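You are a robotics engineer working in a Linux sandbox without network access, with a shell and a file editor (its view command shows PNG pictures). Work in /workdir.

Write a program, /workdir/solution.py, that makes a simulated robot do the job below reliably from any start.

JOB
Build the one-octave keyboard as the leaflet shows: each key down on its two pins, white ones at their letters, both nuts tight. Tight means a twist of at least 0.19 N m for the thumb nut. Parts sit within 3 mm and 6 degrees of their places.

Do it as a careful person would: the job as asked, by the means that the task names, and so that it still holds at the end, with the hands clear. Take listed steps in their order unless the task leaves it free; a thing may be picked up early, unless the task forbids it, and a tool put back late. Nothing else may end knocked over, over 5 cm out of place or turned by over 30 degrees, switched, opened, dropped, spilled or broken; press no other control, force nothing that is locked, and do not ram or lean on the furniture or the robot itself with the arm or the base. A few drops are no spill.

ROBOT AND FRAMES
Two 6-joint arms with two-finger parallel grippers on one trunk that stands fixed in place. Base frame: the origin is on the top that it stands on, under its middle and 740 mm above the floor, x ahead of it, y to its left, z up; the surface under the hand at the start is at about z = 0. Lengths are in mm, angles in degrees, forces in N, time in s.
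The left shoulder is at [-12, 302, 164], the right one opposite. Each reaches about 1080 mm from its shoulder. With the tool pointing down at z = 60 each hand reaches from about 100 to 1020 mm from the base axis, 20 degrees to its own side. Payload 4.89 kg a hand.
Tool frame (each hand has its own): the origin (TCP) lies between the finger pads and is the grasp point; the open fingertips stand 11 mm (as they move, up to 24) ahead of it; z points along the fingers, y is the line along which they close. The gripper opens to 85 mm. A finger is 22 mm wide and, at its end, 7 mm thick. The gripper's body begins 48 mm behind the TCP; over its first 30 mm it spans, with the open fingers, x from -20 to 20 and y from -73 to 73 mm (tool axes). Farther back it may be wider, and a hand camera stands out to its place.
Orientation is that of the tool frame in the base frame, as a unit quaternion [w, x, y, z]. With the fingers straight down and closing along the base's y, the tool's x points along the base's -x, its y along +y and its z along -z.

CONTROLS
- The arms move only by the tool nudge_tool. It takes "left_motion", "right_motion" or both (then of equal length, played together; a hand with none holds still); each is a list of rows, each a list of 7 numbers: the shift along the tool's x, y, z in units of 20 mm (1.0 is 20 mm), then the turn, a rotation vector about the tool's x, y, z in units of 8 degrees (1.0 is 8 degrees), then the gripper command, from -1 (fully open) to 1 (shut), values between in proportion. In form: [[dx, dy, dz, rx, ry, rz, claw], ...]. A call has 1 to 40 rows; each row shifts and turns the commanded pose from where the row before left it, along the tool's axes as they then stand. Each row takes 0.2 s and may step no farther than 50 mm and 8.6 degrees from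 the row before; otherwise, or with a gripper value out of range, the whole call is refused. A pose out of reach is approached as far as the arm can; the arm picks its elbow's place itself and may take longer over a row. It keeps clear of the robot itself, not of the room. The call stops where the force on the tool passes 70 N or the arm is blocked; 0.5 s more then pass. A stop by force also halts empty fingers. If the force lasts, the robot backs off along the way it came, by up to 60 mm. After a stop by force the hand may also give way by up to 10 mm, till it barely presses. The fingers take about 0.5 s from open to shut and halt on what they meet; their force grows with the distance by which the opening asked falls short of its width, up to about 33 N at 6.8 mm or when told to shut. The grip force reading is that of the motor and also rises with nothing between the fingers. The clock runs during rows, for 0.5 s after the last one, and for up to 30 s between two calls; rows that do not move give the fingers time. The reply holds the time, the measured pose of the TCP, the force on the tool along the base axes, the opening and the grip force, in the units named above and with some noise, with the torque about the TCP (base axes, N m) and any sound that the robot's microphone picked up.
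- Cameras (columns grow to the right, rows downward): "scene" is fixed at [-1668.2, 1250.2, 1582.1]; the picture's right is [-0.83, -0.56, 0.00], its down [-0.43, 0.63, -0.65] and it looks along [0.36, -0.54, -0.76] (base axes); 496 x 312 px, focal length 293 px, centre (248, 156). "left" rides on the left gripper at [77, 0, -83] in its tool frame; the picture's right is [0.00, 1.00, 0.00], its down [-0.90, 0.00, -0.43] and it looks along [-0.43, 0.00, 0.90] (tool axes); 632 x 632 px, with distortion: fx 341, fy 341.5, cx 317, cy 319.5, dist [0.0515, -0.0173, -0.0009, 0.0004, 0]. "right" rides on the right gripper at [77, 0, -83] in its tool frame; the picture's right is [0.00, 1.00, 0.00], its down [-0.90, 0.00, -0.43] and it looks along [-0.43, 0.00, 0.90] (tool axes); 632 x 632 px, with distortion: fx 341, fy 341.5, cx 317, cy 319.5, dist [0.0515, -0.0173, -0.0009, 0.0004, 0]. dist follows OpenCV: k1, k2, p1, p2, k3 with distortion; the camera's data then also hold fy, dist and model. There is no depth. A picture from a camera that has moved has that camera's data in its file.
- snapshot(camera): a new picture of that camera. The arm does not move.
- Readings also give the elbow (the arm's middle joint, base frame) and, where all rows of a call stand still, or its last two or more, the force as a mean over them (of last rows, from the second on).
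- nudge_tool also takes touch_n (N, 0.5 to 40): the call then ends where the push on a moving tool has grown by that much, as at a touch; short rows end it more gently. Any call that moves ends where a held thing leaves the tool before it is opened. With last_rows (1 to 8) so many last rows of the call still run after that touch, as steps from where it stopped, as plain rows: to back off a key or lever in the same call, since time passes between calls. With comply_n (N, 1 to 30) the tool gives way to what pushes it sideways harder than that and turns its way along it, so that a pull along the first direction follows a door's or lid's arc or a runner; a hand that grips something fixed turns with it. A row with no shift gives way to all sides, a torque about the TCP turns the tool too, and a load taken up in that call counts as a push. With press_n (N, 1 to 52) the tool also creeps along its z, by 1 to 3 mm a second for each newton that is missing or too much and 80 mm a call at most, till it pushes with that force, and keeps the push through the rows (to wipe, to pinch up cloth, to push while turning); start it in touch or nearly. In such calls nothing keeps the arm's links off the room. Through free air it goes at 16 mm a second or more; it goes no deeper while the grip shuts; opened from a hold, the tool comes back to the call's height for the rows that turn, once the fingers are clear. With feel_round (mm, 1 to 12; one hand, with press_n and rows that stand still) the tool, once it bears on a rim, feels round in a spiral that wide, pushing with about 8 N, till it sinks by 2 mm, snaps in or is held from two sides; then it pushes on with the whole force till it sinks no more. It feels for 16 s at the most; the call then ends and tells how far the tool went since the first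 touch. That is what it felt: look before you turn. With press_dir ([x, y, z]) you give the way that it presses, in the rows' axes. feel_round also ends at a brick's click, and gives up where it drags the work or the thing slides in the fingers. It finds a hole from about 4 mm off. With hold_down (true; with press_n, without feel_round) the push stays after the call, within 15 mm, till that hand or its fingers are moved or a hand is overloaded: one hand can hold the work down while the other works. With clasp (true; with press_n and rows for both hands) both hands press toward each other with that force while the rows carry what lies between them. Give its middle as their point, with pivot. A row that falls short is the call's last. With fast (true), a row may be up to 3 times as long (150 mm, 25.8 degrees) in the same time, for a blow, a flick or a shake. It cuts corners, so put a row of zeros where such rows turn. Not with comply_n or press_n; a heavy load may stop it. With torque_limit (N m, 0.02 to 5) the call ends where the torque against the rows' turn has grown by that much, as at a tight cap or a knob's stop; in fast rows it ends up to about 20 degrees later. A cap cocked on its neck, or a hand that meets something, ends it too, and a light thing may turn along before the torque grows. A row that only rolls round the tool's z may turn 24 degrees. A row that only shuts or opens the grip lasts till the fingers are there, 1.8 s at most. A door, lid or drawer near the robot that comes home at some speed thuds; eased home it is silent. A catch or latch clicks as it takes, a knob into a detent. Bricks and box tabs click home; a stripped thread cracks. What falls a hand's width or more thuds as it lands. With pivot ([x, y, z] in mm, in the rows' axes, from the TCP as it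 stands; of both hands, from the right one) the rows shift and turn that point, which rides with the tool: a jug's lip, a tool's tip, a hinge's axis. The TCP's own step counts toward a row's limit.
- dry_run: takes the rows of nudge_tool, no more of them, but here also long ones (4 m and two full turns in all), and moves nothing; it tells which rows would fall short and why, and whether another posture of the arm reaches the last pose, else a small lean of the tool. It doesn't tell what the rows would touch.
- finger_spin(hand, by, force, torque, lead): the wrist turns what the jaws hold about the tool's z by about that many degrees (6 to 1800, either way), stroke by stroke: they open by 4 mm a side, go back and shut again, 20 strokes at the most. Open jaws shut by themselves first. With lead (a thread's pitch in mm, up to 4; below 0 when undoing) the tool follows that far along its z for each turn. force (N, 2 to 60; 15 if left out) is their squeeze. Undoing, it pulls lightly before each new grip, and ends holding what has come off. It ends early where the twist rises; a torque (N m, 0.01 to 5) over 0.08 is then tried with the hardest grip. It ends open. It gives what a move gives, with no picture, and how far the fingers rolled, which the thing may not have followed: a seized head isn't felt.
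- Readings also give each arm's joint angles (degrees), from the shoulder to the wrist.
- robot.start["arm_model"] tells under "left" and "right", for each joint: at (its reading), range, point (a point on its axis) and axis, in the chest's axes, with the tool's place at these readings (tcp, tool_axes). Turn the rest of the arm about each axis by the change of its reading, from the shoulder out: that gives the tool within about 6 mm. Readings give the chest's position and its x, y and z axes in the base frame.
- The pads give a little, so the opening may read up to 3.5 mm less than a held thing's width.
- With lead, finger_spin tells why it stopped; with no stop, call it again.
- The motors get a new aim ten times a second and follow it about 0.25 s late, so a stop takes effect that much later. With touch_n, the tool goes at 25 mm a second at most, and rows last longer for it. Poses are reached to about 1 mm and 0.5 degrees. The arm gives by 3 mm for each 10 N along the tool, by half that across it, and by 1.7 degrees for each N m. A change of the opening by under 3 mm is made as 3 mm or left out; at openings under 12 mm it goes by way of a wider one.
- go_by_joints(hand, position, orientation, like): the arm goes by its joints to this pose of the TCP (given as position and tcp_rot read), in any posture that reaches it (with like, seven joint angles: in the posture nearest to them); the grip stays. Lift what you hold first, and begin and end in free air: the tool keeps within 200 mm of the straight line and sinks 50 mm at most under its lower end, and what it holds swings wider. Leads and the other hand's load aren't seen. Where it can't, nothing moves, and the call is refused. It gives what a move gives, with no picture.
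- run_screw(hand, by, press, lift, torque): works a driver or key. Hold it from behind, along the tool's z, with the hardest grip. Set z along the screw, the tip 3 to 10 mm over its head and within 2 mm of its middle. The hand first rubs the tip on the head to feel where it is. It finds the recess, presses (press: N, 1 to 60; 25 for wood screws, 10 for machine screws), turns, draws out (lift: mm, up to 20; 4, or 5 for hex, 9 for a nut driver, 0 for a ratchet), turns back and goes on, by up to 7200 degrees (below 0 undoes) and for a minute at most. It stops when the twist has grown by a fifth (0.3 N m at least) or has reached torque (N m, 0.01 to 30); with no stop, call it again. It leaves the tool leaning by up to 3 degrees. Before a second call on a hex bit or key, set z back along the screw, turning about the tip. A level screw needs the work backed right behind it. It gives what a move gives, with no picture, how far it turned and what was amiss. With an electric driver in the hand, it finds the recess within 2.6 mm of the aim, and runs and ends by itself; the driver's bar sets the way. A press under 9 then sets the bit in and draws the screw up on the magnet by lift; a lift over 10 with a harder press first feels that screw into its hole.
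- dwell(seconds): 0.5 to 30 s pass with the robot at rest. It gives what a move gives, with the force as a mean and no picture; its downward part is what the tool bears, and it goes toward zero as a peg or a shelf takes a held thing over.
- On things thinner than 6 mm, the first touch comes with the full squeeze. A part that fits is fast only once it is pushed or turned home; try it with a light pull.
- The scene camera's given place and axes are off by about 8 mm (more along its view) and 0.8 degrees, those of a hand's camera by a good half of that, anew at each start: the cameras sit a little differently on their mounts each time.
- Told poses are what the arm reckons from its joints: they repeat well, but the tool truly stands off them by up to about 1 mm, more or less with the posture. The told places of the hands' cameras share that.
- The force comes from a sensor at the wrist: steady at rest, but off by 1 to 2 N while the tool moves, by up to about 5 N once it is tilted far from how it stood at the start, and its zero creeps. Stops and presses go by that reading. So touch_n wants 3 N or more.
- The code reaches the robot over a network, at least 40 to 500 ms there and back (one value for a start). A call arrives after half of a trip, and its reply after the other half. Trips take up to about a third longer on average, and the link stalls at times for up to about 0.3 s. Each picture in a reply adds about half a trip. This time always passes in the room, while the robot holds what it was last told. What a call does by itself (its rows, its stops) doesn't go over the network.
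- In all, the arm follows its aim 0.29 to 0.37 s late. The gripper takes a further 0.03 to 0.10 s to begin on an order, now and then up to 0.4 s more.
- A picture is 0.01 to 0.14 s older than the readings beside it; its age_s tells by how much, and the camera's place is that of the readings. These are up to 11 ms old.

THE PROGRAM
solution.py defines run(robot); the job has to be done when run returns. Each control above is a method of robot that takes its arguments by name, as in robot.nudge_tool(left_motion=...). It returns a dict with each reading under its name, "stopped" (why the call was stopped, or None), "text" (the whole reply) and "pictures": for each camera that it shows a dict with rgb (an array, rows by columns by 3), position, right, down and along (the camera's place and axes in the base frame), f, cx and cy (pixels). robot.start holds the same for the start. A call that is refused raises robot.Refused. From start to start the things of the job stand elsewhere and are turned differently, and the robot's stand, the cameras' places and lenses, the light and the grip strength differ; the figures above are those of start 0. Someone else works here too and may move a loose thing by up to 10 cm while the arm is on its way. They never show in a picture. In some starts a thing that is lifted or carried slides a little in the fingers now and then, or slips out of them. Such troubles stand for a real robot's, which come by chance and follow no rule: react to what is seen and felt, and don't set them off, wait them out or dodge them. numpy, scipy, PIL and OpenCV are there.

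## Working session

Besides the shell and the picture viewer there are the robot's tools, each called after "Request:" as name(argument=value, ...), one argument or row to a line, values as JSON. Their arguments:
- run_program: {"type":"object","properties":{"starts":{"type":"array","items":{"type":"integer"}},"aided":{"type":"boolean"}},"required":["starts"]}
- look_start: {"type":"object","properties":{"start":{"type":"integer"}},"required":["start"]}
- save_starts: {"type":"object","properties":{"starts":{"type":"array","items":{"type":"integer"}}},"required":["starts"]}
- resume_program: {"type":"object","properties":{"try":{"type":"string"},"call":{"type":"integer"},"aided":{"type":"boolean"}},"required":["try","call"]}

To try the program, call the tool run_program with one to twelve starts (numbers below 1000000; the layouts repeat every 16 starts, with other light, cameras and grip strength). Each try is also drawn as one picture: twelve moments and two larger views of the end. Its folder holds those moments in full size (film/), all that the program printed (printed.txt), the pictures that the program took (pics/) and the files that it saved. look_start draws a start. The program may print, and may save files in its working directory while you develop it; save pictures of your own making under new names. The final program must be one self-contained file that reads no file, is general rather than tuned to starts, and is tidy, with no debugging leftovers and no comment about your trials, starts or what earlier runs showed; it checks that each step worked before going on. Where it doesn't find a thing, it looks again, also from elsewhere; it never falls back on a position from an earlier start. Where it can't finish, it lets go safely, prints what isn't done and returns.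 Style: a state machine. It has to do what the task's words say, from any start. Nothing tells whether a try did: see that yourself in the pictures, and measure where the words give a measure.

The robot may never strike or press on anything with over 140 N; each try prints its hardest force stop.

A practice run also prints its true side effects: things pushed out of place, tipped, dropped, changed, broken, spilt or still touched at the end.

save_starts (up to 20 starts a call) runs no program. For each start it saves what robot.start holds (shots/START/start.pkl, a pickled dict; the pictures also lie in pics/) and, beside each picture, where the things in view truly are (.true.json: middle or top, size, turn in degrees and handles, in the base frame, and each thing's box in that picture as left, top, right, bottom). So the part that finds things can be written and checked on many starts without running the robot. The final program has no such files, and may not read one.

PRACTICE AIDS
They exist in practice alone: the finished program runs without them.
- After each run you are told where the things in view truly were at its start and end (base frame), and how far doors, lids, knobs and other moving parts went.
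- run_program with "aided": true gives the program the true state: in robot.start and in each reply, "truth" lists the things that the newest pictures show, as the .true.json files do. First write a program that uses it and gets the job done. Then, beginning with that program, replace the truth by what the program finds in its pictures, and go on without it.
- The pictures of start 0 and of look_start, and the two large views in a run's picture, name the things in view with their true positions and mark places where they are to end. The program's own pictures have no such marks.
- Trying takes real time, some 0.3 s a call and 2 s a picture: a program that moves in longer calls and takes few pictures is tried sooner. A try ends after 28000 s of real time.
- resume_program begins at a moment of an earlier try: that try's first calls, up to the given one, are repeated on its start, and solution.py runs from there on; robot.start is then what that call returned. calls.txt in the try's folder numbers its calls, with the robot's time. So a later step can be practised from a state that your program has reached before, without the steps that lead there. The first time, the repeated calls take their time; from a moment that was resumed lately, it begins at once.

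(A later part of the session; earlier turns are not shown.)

```bash
cd /workdir; cat src/e_job.py | head -330
```

```text
# ---------------------------------------------------------------- seats and grips

class Seat:
    """A place on the frame and the shape of the part that goes there. Its guides' tips are at height entry."""

    def __init__(self, name, kind, place, entry):
        self.name, self.kind, self.shape, self.pose, self.entry = name, kind, SHAPES[kind], place, entry
        self.filled = self.down = self.tight = False
        self.spots = np.array([(x, self.shape.middle[1] * (x < 0), 0) for x in PRESS_AT[kind]])
        self.high_spot = None     # where to press on a part that is not down
        self.tries = self.slides = self.misses = self.presses = 0

    @property
    def done(self):
        return self.filled and self.down and (self.tight or self.kind != "nut")

    @property
    def wants_work(self):
        return not self.done and (self.presses < 4 or not self.filled)

    def heights(self, off):
        """How high the part stands at the spots where it may be pressed, if it is off its place by this pose."""
        return apply(off, self.spots)[:, 2]

    def takes(self, part, frame):
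        """Whether a part is on this seat's guides."""
        off = inv(frame.pose @ self.pose) @ part.pose
        ends = apply(off, [(-60, 0, 0), (60, 0, 0)]) if self.kind != "nut" else np.zeros((1, 3))
        return (part.shape is self.shape and norm(off[:2, 3]) < 3 and off[2, 3] < 8 and off[2, 2] > 0.98
                and abs(ends[:, 1]).max() < 3.5 and (off[0, 0] > 0 or self.kind not in KEYS))


def leaflet_order():
    return ([Seat("the felt rail", "felt rail", pose(PEG_X, 0, BOARD_Z, 90), PEG_Z)]
            + [Seat(f"the key {note} sharp", "sharp", pose(0, y, KEY_Z), PIN_Z) for note, y in zip("CDFGA", SHARP_Y)]
            + [Seat(f"the key {note}", note, pose(0, TAIL_Y[note], KEY_Z), PIN_Z) for note in NOTES]
            + [Seat("the stop rail", "stop rail", pose(STUD_X, 0, POST_Z, 90), STUD_Z)]
            + [Seat(f"the {name} nut", "nut", pose(STUD_X, side * STUD_Y, RAIL_Z), STUD_Z)
               for name, side in (("left", 1), ("right", -1))])


def grips(shape, for_seat):
    """Ways to hold a part, as tool poses in its frame, each with a cost."""
    heights, turns = {3: 0}, {0: 0, 180: 0}     # of the fingertips over the part's underside
    if shape.kind == "nut":
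        spots, turns = {0: 0}, {turn: 0 for turn in range(-150, 181, 30)}
        heights = heights if for_seat else {3: 0, 8: 30}
    elif not for_seat:
        spots = {x: 0.2 * abs(x - 25 * (shape.kind in KEYS)) for x in range(-72, int(shape.high[0]) - 12, 12)}
        heights = {3: 0, shape.height - 8: 15, shape.height - 5: 50}
    elif shape.kind in KEYS:
        spots, turns = {62: 0, 78: 10, 40: 12, 22: 20, 95: 30}, {0: 0, 180: 30}
        heights = {7: 0} if shape.kind in NOTES else heights
    else:
        spots = {12: 0, -12: 0, 40: 15, -40: 15, 70: 40, -70: 40}
    for x, height, turn, tilt in itertools.product(spots, heights, turns, (0, 12, -12, 24, -24)):
        if for_seat and shape.kind.endswith("rail") and (x > 0) != (turn == 180):     # the camera is to see a hole
            continue
        corner = 11 * abs(np.sin(np.radians(tilt))) * (height < 6)
        grip = pose(x, 0, height + corner, turn, tilt) @ pose(z=fingertip(shape.width)) @ DOWN
        if finger_gap(grip, shape.opening, [Thing(shape, np.eye(4))]) > 2:
            yield spots[x] + heights[height] + turns[turn] + 3 * abs(tilt), grip


class Take:
    """A way to take a part up. The closing fingers roll the part about its length by this angle."""

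    def __init__(self, arm, part, grip, roll):
        self.arm, self.part, self.grip = arm, part, grip
        self.opening = part.shape.opening + round(abs(roll) / 4)
        axis = pose(z=part.shape.height / 2)
        self.approach = axis @ pose(roll=roll) @ inv(axis) @ grip

    @property
    def tool(self):
        return self.part.pose @ self.approach


def finger_gap(tool, opening, things):
    points = apply(tool, hand_points(opening))
    return min([thing.gaps(points).min() for thing in things if norm(thing.middle - tool[:3, 3]) < 330] + [50])


def room_round(part, things):
    points = apply(part.pose, part.shape.hull)
    return min([thing.gaps(points).min() for thing in things if norm(thing.middle - part.middle) < 400] + [50])


def let_go_pose(kind, place, grip):
    """Where a part is when it is let go. A white key leans nose down, with the fingers over its neighbours."""
    if kind not in NOTES:
        return place
    place = place @ pose(pitch=-2.5)
    lowest = apply(place @ grip, hand_points(12))[:, 2].min()
    return raised(place, max(0.0, KEY_Z + 17.5 - lowest))


def cheapest(options, count=1):
    """Of options that begin with their cost, those that cost least and can be taken, without it."""
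    return [option[1:] for option in sorted(options, key=lambda option: option[0])[:count] if option[0] < 1000]


# ---------------------------------------------------------------- the job

STEREO = ((0, -70), (0, 70), (85, 0))
PECKS = ((0, 0), (0, 0), (1.1, 0), (-1.1, 0), (0, 1.1), (0, -1.1))     # offsets for a part that misses its guides


class Job:
    """The state machine. Each state is a method that returns the next one."""

    def __init__(self, robot):
        self.rig = Rig(robot)
        self.seats = leaflet_order()
        self.frame = None     # with the parts that are on it
        self.loose = []     # the parts whose places are known
        self.lost = []     # the parts that have to be found again, where they last were
        self.berths = []     # places on the table where a part may be laid
        self.snags = []     # places where a grasp has failed
        self.seat = self.arm = self.part = self.take = self.goal = None

    # -- what is known of the room

    def around(self, part=None):
        return [self.frame] + [other for other in self.loose if other is not part]

    def has(self, kind):
        return any(part.kind == kind for part in self.loose)

    def lacks(self, kind):
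        return sum(part.kind == kind for part in self.loose) < sum(seat.kind == kind and not seat.filled for seat in self.seats)

    def standing_up(self):
        return [seat for seat in self.seats if seat.filled and not seat.down and seat.wants_work]

    def lose(self, part):
        self.loose.remove(part)
        self.lost.append(part)

    def fill(self, seat, filled=True):
        seat.filled, seat.down, seat.tight = filled, False, False
        self.frame = Thing(assembly([seat for seat in self.seats if seat.filled]), self.frame.pose)

    def follow_frame(self, views, before=()):
        """Keeps the frame's pose up to date. Returns its pose as this camera sees it."""
        seen, others = Thing(SHAPES["frame"], self.frame.pose), [*before, *self.loose]
        quality, share = fit(views, seen, [self.frame, *others], NUDGED, (8, 5, 3, 2))
        log("frame", quality, share, to_step(inv(self.frame.pose) @ seen.pose)[[0, 1, 2, 5]])
        if quality < 0.5:
            seen, shifts = Thing(self.frame.shape, self.frame.pose), range(-105, 106, 3)
            if find_near(views, seen, others, shifts, shifts, range(-12, 13, 2)) < max(0.55, quality + 0.15):
                return self.frame.pose
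            log("FRAME MOVED", to_step(inv(self.frame.pose) @ seen.pose))
        self.frame.pose = pose(*seen.pose[:2, 3], 0, yaw_of(seen.pose))
        return seen.pose

    def scan(self, x, y):
        """Brings the list of loose parts, and the table's known extent, up to date with one picture."""
        view, = self.rig.look_around(x, y, 320)
        fixed = [self.frame] + [part for part in self.loose if part.astray]
        self.loose = merged(view, [part for part in self.loose if not part.astray], fixed) + fixed[1:]
        for side, known in self.rig.edge.items():
            self.rig.edge[side] = table_edge(view, side, known, [self.frame])
        log("scan", x, y, [*map(int, self.rig.edge.values())], " ".join("%s(%d,%d)" % (p.kind, *p.middle[:2]) for p in self.loose))

    def seek(self, kind, x, y):
        """Looks from three sides for a part, however it may lie near this place. Returns whether it is found."""
        views = self.rig.look_around(x, y, 230, STEREO)
        log("seek", kind, x, y); save_seek(self, kind, views)
        if np.hypot(*(self.frame.middle[:2] - (x, y))) < 200:
            self.follow_frame(views)
        for other in list(self.loose):
            if support(views, other, self.around(other))[1] > 0.6:
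                if fit(views, other, self.around(other), reaches=(5, 3, 2))[0] < 0.5:
                    log("gone", other.kind, other.middle)
                    self.lose(other)
        found = False
        for view in views:
            for part in find_parts(view, self.around()):
                if self.lacks(part.kind) and lies_flat(views, part, self.around()):
                    log("flat", part.kind, part.middle)
                    self.loose.append(part)
                    found |= part.kind == kind
        seats = [seat for seat in self.seats if seat.kind == kind and not seat.filled]
        part = None if found else find_stray(views, kind, self.around(), [self.frame.pose @ seat.pose for seat in seats])
        log("found", part and (part.shape.roll, part.middle, to_step(part.pose)[3:]))
        seat = part and next((seat for seat in seats if seat.takes(part, self.frame)), None)
        if seat:
            self.fill(seat)
        elif part:
            self.loose.append(part)
        return found or part is not None

    def calibrate(self, arm):
        """Finds the true mount of an arm's camera from four views of the frame."""
        centre = apply(self.frame.pose, (-15, 0, 0))
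        out = centre[:2] - arm.base[:2]
        x, y = arm.base[:2] + out * min(1.0, 800 / norm(out))
        views = []
        for dx, dy, z, yaw in ((-20, 0, 160, 0), (-10, -20, 160, 70), (75, 0, 130, 0), (-10, 20, 160, -70)):
            tools = [pose(x + dx, y + dy, z, yaw * share) @ DOWN for share in (1, 0.7, 0.4)]
            arm.opening = 60
            self.rig.travel(arm, min(tools, key=lambda tool: self.rig.strain(arm, tool)))
            views.append(arm.look())
        quality, _ = fit(views, self.frame, reaches=(22, 15, 10, 6, 4, 2.5, 2), calibrate=True)
        log("calibrated", arm.name, quality, to_step(arm.mount), self.frame.pose[:3, 3], yaw_of(self.frame.pose))
        if quality < 0.75:
            arm.mount[:] = np.eye(4)
            raise Trouble("the frame is not where it was seen")

    # -- planning

    def takes(self, part, for_seat):
        """Ways to take a part up, each with its cost. Near a wall the hand may lean aside."""
        others, level = self.around(part), -np.degrees(np.arctan2(part.pose[2, 1], part.pose[2, 2]))
        leans = {0: 0} if part.kind == "nut" else {0: 0, 12: 40, -12: 40}
        for (cost, grip), arm in itertools.product(grips(part.shape, for_seat), self.rig.arms):
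            for lean, extra in leans.items():
                take = Take(arm, part, grip, np.clip(level + lean, -20, 20))
                tool = take.tool
                gap = min(finger_gap(tool, take.opening, others), 4 * apply(tool, hand_points(take.opening))[:, 2].min() - 4)
                if gap > 0.5:
                    extra += 8 * max(0, 5 - gap) + max(self.rig.strain(arm, tool), self.rig.strain(arm, arm.lifted(tool)))
                    snags = sum(apart(tool, snag) < 15 for snag in self.snags)
                    yield cost + extra + 100 * snags + 0.1 * norm(part.middle - arm.base), take
                    if extra < 40:
                        break

    def ways_to_seat(self, part):
        """Ways to take a part up and onto the seat: cost, take and the part's goal on the frame."""
        for cost, take in self.takes(part, True):
            arm, grip = take.arm, take.grip
            turns = ([turn - yaw_of(grip) for turn in (0, 60, -60)] if part.kind == "nut"
                     else [0] if part.kind in KEYS else [0, 180])
            for goal in (self.seat.pose @ pose(yaw=turn) for turn in turns if cost < 1000):
                end = let_go_pose(part.kind, self.frame.pose @ goal, grip) @ grip
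                if finger_gap(end, part.shape.opening, [Thing(SHAPES["frame"], self.frame.pose)]) > 2:
                    turning = abs(wrap(yaw_of(end) - yaw_of(take.tool))) + abs(yaw_of(end))
                    yield cost + self.rig.strain(arm, end) + 0.1 * norm(end[:3, 3] - arm.base) + 0.05 * turning, take, goal

    def feasible(self, take, goal):
        arm, shape, grip = take.arm, take.part.shape, take.grip
        self.rig.park(self.rig.other(arm))
        arm.opening = take.opening
        try:
            path = self.rig.way(arm, arm.aim, take.tool)
            if goal is not None:
                end = let_go_pose(shape.kind, self.frame.pose @ goal, grip) @ grip
                path += self.rig.way(arm, take.tool, end, Thing(shape, inv(grip)))
        except Trouble:
            return False
        return arm.can_follow(path)

    def free_places(self, shape):
        """Places on the table with room for a part: cost and pose."""
        for berth, yaw in itertools.product(self.berths, (0, 180)):
            place = berth @ pose(yaw=yaw) @ pose(-shape.middle[0])
            room = room_round(Thing(shape, place), self.around())
            if room > 6:
                yield (3 * max(0, 35 - room) + 20 * max(0, 13 - room) + 0.1 * abs(yaw_of(place)) + 0.1 * abs(berth[1, 3])
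                       + 0.2 * abs(berth[0, 3] - self.frame.middle[0])), place

    def meetings(self, giver, shape):
        """Ways for the other hand to take a part over so that it then lies as shape does: cost, tool poses, grip."""
        taker, load = self.rig.other(giver), giver.load
        grip, change = inv(load.pose), load.shape.turn @ inv(shape.turn)
        holds = [(cost, hold) for cost, hold in grips(shape, False)
                 if hold[2, 2] < -0.999 and hold[2, 3] < 4 + fingertip(shape.width) and abs(hold[0, 3] - grip[0, 3]) > 47]
        holds = [hold for hold, in cheapest(holds, 2)]
        for (place,), yaw in itertools.product(cheapest(self.free_places(shape), 24)[::4], range(0, 360, 20)):
            middle = apply(place, shape.middle)
            part = pose(*middle[:2], CARRY_Z + 25, yaw, 0, wrap(shape.roll - load.shape.roll) / 2) @ pose(*-load.shape.middle)
            for hold in holds if giver.side * part[1, 2] > 0.5 else ():
                giving, taking = part @ grip, part @ change @ hold
                yield (self.rig.strain(giver, giving, load) + self.rig.strain(taker, taking) + 0.1 * abs(middle[1])
                       + 50 * abs(part[0, 2]) + 0.05 * (abs(yaw_of(giving)) + abs(yaw_of(taking))), giving, taking, hold)

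    # -- states

    def survey(self):
        """Finds the frame, calibrates the cameras on it and finds the parts beside it."""
        right, left = self.rig.arms
        best = 0.0
        for x, y in ((330, -280), (330, -100), (330, -460), (330, 100), (230, -200), (450, -200)):
            frame, quality = find_frame(*self.rig.look_around(x, y, 320, arms=None if y > 0 else [right]))
            log("frame", quality, frame and frame.pose[:3, 3])
            if quality > best:
                self.frame, best = frame, quality
            if best > 0.75:
                break
        if best < 0.55:
            raise Trouble("the frame was not found")
        y = self.frame.pose[1, 3]
        for arm, offsets in ((right, (-180, -360)), (left, (200, 380))):
            self.calibrate(arm)
            for dy in offsets:
                self.scan(310, y + dy)
        laid_out = [thing for thing in self.around() if thing.kind not in ("nut", "key")]
        ys = [thing.middle[1] for thing in laid_out]
        self.berths = [pose(*thing.middle[:2], 0, yaw_of(thing.pose)) for thing in laid_out]
        self.berths += [pose(self.frame.middle[0] + dx, y) for dx in (0, -30) for y in np.arange(min(ys), max(ys), 12.0)]
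        return self.choose

    def choose(self):
        """Decides what comes next."""
        if not self.berths:
            return self.survey
        seat = self.seat = next((seat for seat in self.seats if seat.wants_work), None)
        if seat is None:
            return None
        log("=====", seat.name, self.rig.readings["time"]); save_state(self)
        seat.tries += 1
        if seat.tries > 30:
            return None
        if self.lost:
            return self.locate
        if seat.filled:
            return self.tighten if seat.kind == "nut" and not seat.tight else self.inspect
        return self.plan if self.has(seat.kind) else self.search

    def locate(self):
        """Finds a part that has fallen or has been moved."""
        part = self.lost.pop(0)
        for dx, dy in ((0, 0), (0, -140), (0, 140), (-130, 0), (110, 0))[:dev_seeks()]:
            if not self.lacks(part.kind) or self.seek(part.kind, part.middle[0] + dx, part.middle[1] + dy):
                break
        return self.choose

    def search(self):
```

```bash
cd /workdir; cat src/e_job.py | tail -n +331; cat dev/hook.py
```

```text
        """Looks all over the table for a part that has not been seen."""
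        kind, y = self.seat.kind, self.frame.pose[1, 3]
        spots = [(x, y + dy) for x in (330, 200) for dy in (0, -200, 200, -400, 400)] + [(450, y + 300), (450, y - 300)]
        if kind in KEYS:
            first = [apply(part.pose, (-70, 0, 0))[:2] for part in self.loose if part.kind == "key"]
        else:
            first = [(200, -150), (200, 100), (130, -250), (130, 200)]
        for spot in first + spots:
            self.scan(*spot)
            if self.has(kind):
                return self.choose
        self.loose = [part for part in self.loose if part.kind != "key"]
        if not any(self.seek(kind, *spot) for spot in first + spots):
            self.seat.tries += 15
        return self.choose

    def plan(self):
        """Chooses a hand and a grip. A part that lies astray is first laid upright on the table."""
        strays = sorted((part for part in self.loose if part.astray), key=lambda part: -part.middle[2])
        parts = strays[:1] or [part for part in self.loose if part.kind == self.seat.kind]
        direct = (way for part in parts if not part.astray for way in self.ways_to_seat(part))
        detours = ((cost, take, None) for part in parts for cost, take in self.takes(part, False))
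        for ways in (direct, detours):
            for take, goal in cheapest(ways, 16):
                if self.feasible(take, goal):
                    self.arm, self.part, self.take, self.goal = take.arm, take.part, take, goal
                    log("plan", self.arm.name, self.part.kind, self.part.middle, to_step(take.grip @ DOWN), goal is None, to_step(take.approach @ inv(take.grip))[3])
                    return self.pick
        self.part = parts[0]
        return self.drag

    def drag(self):
        """Draws a part, with the shut fingers on its top, away from what keeps them off its sides."""
        part, options = self.part, []
        others, shape = self.around(part), part.shape
        room = room_round(part, others)
        for x, angle in itertools.product([0] if part.kind == "nut" else range(-60, 101, 20), range(0, 360, 45)):
            way = pose(yaw=angle)[:3, 0]
            if min(room_round(Thing(shape, part.pose @ pose(*way * far)), others) for far in (8, 25)) < min(room, 3) - 1.5:
                continue
            top = max(box[5] for box in shape.boxes if box[0] - 11 < x < box[1] + 11)
            for turn in (0, 180):
                tool = part.pose @ pose(x, 3 * way[1], top + 2 + fingertip(0), turn) @ DOWN
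                gain = finger_gap(part.pose @ pose(*way * 25) @ pose(x, 0, 3 + fingertip(shape.width)) @ DOWN, shape.opening, others)
                options += [(self.rig.strain(arm, tool) - 10 * min(gain, 12) + 0.2 * abs(x) + 0.1 * norm(part.middle - arm.base)
                             + 100 * sum(apart(tool, snag) < 15 for snag in self.snags), arm, tool, part.pose[:3, :3] @ way)
                            for arm in self.rig.arms if finger_gap(tool, 0, others) > 1]
        self.lose(part)
        for arm, tool, way in cheapest(options):
            log("drag", arm.name, tool[:3, 3], way)
            self.snags.append(tool)
            self.press_at(arm, tool, [(way @ tool[:3, :3])[:2] * 4] * 7, 6)
        return self.choose

    def press_at(self, arm, tool, shifts, force):
        arm.opening = 0
        self.rig.travel(arm, tool @ pose(z=-12))
        arm.move(tool @ pose(z=2), step=4, touch_n=4)
        arm.rub(shifts, force)
        arm.back_off(25)

    def pick(self):
        """Looks at the part from close by, takes it and lifts it."""
        arm, part, take = self.arm, self.part, self.take
        self.rig.travel(arm, take.tool @ pose(z=-38))
        before, view = part.pose, arm.look()
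        self.lose(part)
        if part.astray:
            quality, _ = fit([view], part, self.around(), reaches=(6, 4, 2.5))
        else:
            quality = find_near([view], part, self.around(), range(-12, 13, 2), range(-6, 7, 2), (-3, 0, 3))
        log("pre-grasp", quality, to_step(inv(before) @ part.pose)[[0, 1, 5]])
        self.snags += [take.tool] * int(part.astray)
        if quality < (0.45 if part.astray else 0.65) or apart(part.pose, before) > 15:
            raise Trouble("the part is not where it was seen")
        tool = take.tool
        try:
            if not arm.move(tool @ pose(z=-24), tool, step=6, touch_n=6):
                raise Trouble("the fingers met something")
            arm.grasp(part.shape, take.grip)
            if part.pose[2, 3] > 5 and not arm.move(raised(arm.aim, 30), step=5, touch_n=15):
                raise Trouble("the part is stuck")
        except Trouble:
            self.snags.append(tool)
            if arm.load:
                arm.let_go()
            arm.back_off(30)
            raise
        self.lost.remove(part)
        arm.move(arm.lifted(arm.aim, arm.load))
        if self.goal is not None:
            return self.carry
        arm.see_load(arm.look(), self.around())
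        return self.hand_over if part.shape.roll else self.put_down

    def hand_over(self):
        """Passes a part that has rolled over to the other hand, which takes it a quarter turn nearer to upright."""
        giver, taker = self.arm, self.rig.other(self.arm)
        roll = giver.load.shape.roll
        shapes = [rolled(giver.load.kind, new) for new in dev_rolls((90, 270) if roll == 180 else (0,))]
        taker.opening = round(shapes[0].width + 24)
        for giving, taking, hold, shape in cheapest(((*way, shape) for shape in shapes for way in self.meetings(giver, shape)), 10):
            giver_path = self.rig.way(giver, giver.aim, giving, giver.load)
            taker_path = self.rig.way(taker, taker.aim, taking @ pose(z=-90), idle=giving)
            if giver.can_follow(giver_path) and taker.can_follow(taker_path + [taking]):
                break
        else:
            raise Trouble("the hands cannot meet")
        log("meeting", giving[:3, 3], yaw_of(giving), yaw_of(taking), hold[0, 3])
        giver.move(*giver_path)
        taker.move(*taker_path, taking @ pose(z=-35))
        try:
            dev_look(taker)
            if not taker.move(taking, step=6, touch_n=8):
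                raise Trouble("the fingers met something")
            taker.grasp(shape, hold)
            log("forces", self.rig.readings["left_force"], self.rig.readings["right_force"])
            giver.let_go()
            self.arm = taker
        finally:
            self.rig.other(self.arm).back_off(100)
        return self.put_down

    def put_down(self):
        """Lays the held part on the table: back where it was, or else where there is room."""
        arm = self.arm
        shape, grip = arm.load.shape, inv(arm.load.pose)
        places = [*self.free_places(shape), *([] if self.goal is None else [(-50, self.part.pose)])]
        options = ((cost + self.rig.strain(arm, place @ grip, arm.load) + 0.1 * norm(place[:3, 3] - arm.base), place)
                   for cost, place in places)
        for place, in cheapest(options, 8):
            tool = raised(place, -shape.low[2]) @ grip
            if arm.can_follow(self.rig.way(arm, arm.aim, tool, arm.load)):
                self.rig.travel(arm, raised(tool, 30))
                arm.move(raised(tool, 16), tool, step=4, touch_n=5)
                arm.let_go()
                (self.lost if shape.roll else self.loose).append(Thing(shape, place))
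                log("put down", shape.kind, shape.roll, apply(place, shape.middle), arm.tool[2, 3] - tool[2, 3])
                arm.back_off(30)
                return self.choose
        raise Trouble("there is no room to put the part down")

    def carry(self):
        """Brings the part over its seat, and sees how it sits in the fingers and where the frame is."""
        arm, seat, grip = self.arm, self.seat, self.take.grip
        end = let_go_pose(seat.kind, self.frame.pose @ self.goal, grip)
        self.rig.travel(arm, arm.lifted(end @ grip, arm.load))
        dev_drop(self)
        view, frame = arm.look(), self.frame.pose
        quality = arm.see_load(view, [self.frame])
        slide = to_step(grip @ arm.load.pose)
        log("in hand", quality, slide, arm.width)
        if quality < 0.6 - 0.05 * seat.slides or abs(slide[2]) > 5 or abs(slide[4]) > 5:
            seat.slides += 1
            raise Trouble("the part has slid in the fingers")
        self.follow_frame([view], [arm.carried])
        return self.insert if apart(self.frame.pose, frame) < 6 else self.carry

    def insert(self):
        """Lowers the part onto its guides."""
        arm, seat = self.arm, self.seat
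        grip = inv(arm.load.pose)
        end = let_go_pose(seat.kind, self.frame.pose @ self.goal, grip) @ pose(*PECKS[seat.misses % len(PECKS)])
        if seat.kind in NOTES:     # its nose goes in a little to the right, clear of the key before it
            shy = end @ pose(yaw=0.5 + dev_bias(seat))
            arm.settle(raised(shy, 29) @ grip)
            if arm.move(raised(shy, 18) @ grip, step=4, touch_n=8):
                arm.move(raised(end, 16) @ grip, end @ grip, step=4, touch_n=8)
        else:
            arm.settle(raised(end, seat.entry + 5 - end[2, 3]) @ grip)
            arm.move(end @ grip, step=4, touch_n=8)
        if seat.kind == "nut" and arm.carried.pose[2, 3] > STUD_Z - 2.5:
            arm.rub([(0, 0)] * 2, 8, feel_round=3)
        quality = arm.see_load(arm.look(), [self.frame])
        heights = seat.heights(inv(end) @ arm.carried.pose)
        log("down", to_step(inv(end) @ arm.carried.pose), heights, quality, self.rig.readings[arm.name + "_force"], self.rig.readings[arm.name + "_ft_torque"])
        if quality < 0.45 or heights.max() > (STUD_Z - 2.5 - RAIL_Z if seat.kind == "nut" else 9):
            seat.misses += 1
            arm.move(raised(arm.aim, 30), step=8)
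            if seat.misses % 3:
                return self.carry
            raise Trouble("the part does not go onto its guides")
        self.fill(seat)
        if seat.kind == "nut":
            arm.load = None
            return self.spin
        arm.let_go()
        arm.back_off(25)
        return self.inspect

    def inspect(self):
        """Looks at the keyboard from both sides and sees which parts are down on their seats."""
        views = self.rig.look_around(*apply(self.frame.pose, (15, 0, 0))[:2], 200, ((0, 80), (0, -80)))
        frame = self.follow_frame(views)
        filled = [seat for seat in self.seats if seat.filled]
        for seat in filled:
            place = frame @ seat.pose
            part, rest = Thing(seat.shape, place), Thing(assembly([s for s in filled if s is not seat]), frame)
            quality, share = fit(views, part, [rest], SEATED, (7, 4, 2.5))
            heights = seat.heights(inv(place) @ part.pose)
            if not seat.down or heights.max() > 1.5 or quality < 0.6: log("check", seat.name, quality, share, to_step(inv(place) @ part.pose), heights)
            if share < 0.25 and seat.down:
                continue
            if quality < 0.4 or not seat.takes(part, self.frame):
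                self.fill(seat, False)
                self.lost.append(part)
                continue
            seat.down = heights.max() < 2.8
            seat.high_spot = seat.spots[heights.argmax()] + (0, 0, heights.max())
        return self.press if not self.lost and self.standing_up() else self.choose

    def press(self):
        """Presses a part down where it stands up, with a small rub that lets it find its guides."""
        seat = min(self.standing_up(), key=lambda seat: seat.high_spot[0])
        seat.presses += 1
        if seat.kind == "nut":
            seat.tight = False
            return self.choose
        x, y, height = seat.high_spot
        top = max(box[5] for box in seat.shape.boxes if box[0] < x < box[1])
        tools = [self.frame.pose @ seat.pose @ pose(x, y, height + top + fingertip(0), turn) @ DOWN for turn in (0, 180)]
        for arm, tool in cheapest((self.rig.strain(arm, tool) + 0.1 * apart(arm.tool, tool) + 0.1 * abs(yaw_of(tool)), arm, tool)
                                  for arm in self.rig.arms for tool in tools):
            log("press", seat.name, seat.high_spot)
            self.press_at(arm, tool, [(0, -2.5), (0, 0), (0, 2.5), (0, 2), (0, 0), (2, -2), (-4, 0), (2, 0), (0, 0)], 4)
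        return self.inspect

    def tighten(self):
        """Puts the open fingers round a nut that is on its stud."""
        seat = self.seat
        nut = Thing(seat.shape, self.frame.pose @ seat.pose)
        fit(self.rig.look_around(*nut.middle[:2], 200, STEREO[:2]), nut, freedom=SEATED, reaches=(7, 4, 2.5))
        for take, in cheapest(self.takes(nut, True)):
            self.arm, self.arm.opening = take.arm, take.opening
            self.rig.travel(self.arm, raised(take.tool, 20))
            if self.arm.move(take.tool, step=4, touch_n=6):
                return self.spin
        raise Trouble("the fingers cannot get round the nut")

    def spin(self):
        """Runs the nut down till the twist has risen."""
        arm, seat = self.arm, self.seat
        for _ in range(5):
            reply = self.rig.call("finger_spin", hand=arm.name, by=1800, force=15, torque=0.3, lead=1.0)
            log({k: v for k, v in reply.items() if not k.startswith(("left", "right", "chest", "text", "truth"))}, arm.tool[:3, 3], arm.width)
            if reply["stopped"]:
                break
        seat.tight = "rose to the torque" in (reply["stopped"] or "")
        arm.opening, arm.aim = max(arm.width, seat.shape.opening), arm.tool
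        arm.back_off(30)
        return self.inspect

    def recover(self):
        """Takes stock after a step that did not work."""
        for arm in self.rig.arms:
            if arm.load and not arm.holds():
                log("DROPPED at", arm.tool[:3, 3], arm.width)
                self.lost.append(arm.carried)
                arm.let_go()
        return self.put_down if self.arm and self.arm.load else self.choose

    def let_down(self):
        """Lowers the held part onto what is below it and lets go."""
        arm = self.arm
        try:
            arm.move(raised(arm.aim, -arm.points(arm.aim, arm.load)[:, 2].min()), step=5, touch_n=5)
        finally:
            self.lost.append(arm.carried)
            arm.let_go()
        arm.back_off(30)
        return self.choose

    def run(self):
        state, troubles = self.survey, 0     # troubles since a step last worked
        state = resumed(self) or state
        while state and troubles < 8:
            try:
                last, state = state, state()
                troubles *= last in (self.recover, self.choose)
            except (Trouble, self.rig.robot.Refused) as trouble:
                log("TROUBLE", trouble)
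                troubles += 1
                state = self.let_down if troubles > 2 and self.arm and self.arm.load else self.recover
        for arm in self.rig.arms:
            try:
                self.rig.park(arm)
            except Trouble as trouble:
                print("The hand is not parked:", trouble)
        left = [seat.name for seat in self.seats if not seat.done]
        print("Not done: " + ", ".join(left) if left else "The keyboard is built.")


def run(robot):
    Job(robot).run()


# ---- development hook
import pickle as _pickle, time as _time
np.set_printoptions(suppress=True, linewidth=200, precision=2)
_calls = []
_out = open("log.txt", "w")


def log(*a):
    print(len(_calls), *[round(float(x), 2) if isinstance(x, (float, np.floating)) else x for x in a], file=_out, flush=True)


_states = {}
_RESUME = None


def save_state(job):
    _states[len(_calls)] = dict(frame=job.frame.pose.tolist(), loose=[_dump(p) for p in job.loose], lost=[_dump(p) for p in job.lost], berths=[b.tolist() for b in job.berths], edge={k: float(v) for k, v in job.rig.edge.items()},
                                mounts=[a.mount.tolist() for a in job.rig.arms], seats=[(s.filled, bool(s.down), s.tight) for s in job.seats], model=job.rig.robot.start["arm_model"])
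    _pickle.dump(_states, open("states.pkl", "wb"))


_seeks = []


def _dump(t):
    return (t.kind, t.shape.roll, t.pose.tolist())


def save_seek(job, kind, views):
    _seeks.append(dict(call=len(_calls), kind=kind, frame=job.frame.pose.tolist(), filled=[s.filled for s in job.seats], seat=job.seats.index(job.seat), loose=[_dump(p) for p in job.loose]))
    _pickle.dump(_seeks, open("seeks.pkl", "wb"))


def dev_drop(job): pass
def dev_bias(seat): return 0
def dev_look(arm): pass
def dev_rolls(r): return r
def dev_seeks(): return 9


def resumed(job):
    s = _RESUME
    if s:
        job.loose, job.lost = ([Thing(rolled(k, r), np.array(p)) for k, r, p in s[n]] for n in ("loose", "lost")); job.rig.edge = s["edge"]; job.berths = [np.array(b) for b in s["berths"]] if "berths" in s else [pose(s["frame"][0][3] - 15, y) for y in np.arange(*s["span"], 12.0)]
        for a, m in zip(job.rig.arms, s["mounts"]): a.mount[:] = m
        for seat, v in zip(job.seats, s["seats"]): seat.filled, seat.down, seat.tight = v
        job.frame = Thing(assembly([t for t in job.seats if t.filled]), np.array(s["frame"]))
        return job.choose


class _Spy:
    def __init__(self, robot):
        self._r = robot; self.start = robot.start; self.Refused = robot.Refused
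        if _RESUME: self.start = {"arm_model": _RESUME["model"], **robot.start}

    def __getattr__(self, name):
        def call(**kw):
            r = getattr(self._r, name)(**kw)
            _calls.append((name, kw, {k: ({c: {a: b for a, b in p.items() if a != "rgb"} for c, p in v.items()} if k == "pictures" else v) for k, v in r.items()}))
            return r
        return call


_run = run


def run(robot):
    t = _time.process_time()
    import os; log(os.getcwd())
    try:
        _run(_Spy(robot))
    except BaseException:
        import traceback; log(traceback.format_exc()); print("CRASH", traceback.format_exc()[-300:])
    finally:
        log("cpu", _time.process_time() - t)
        _pickle.dump(({k: v for k, v in robot.start.items() if k != "pictures"}, _calls), open("calls.pkl", "wb"))
```

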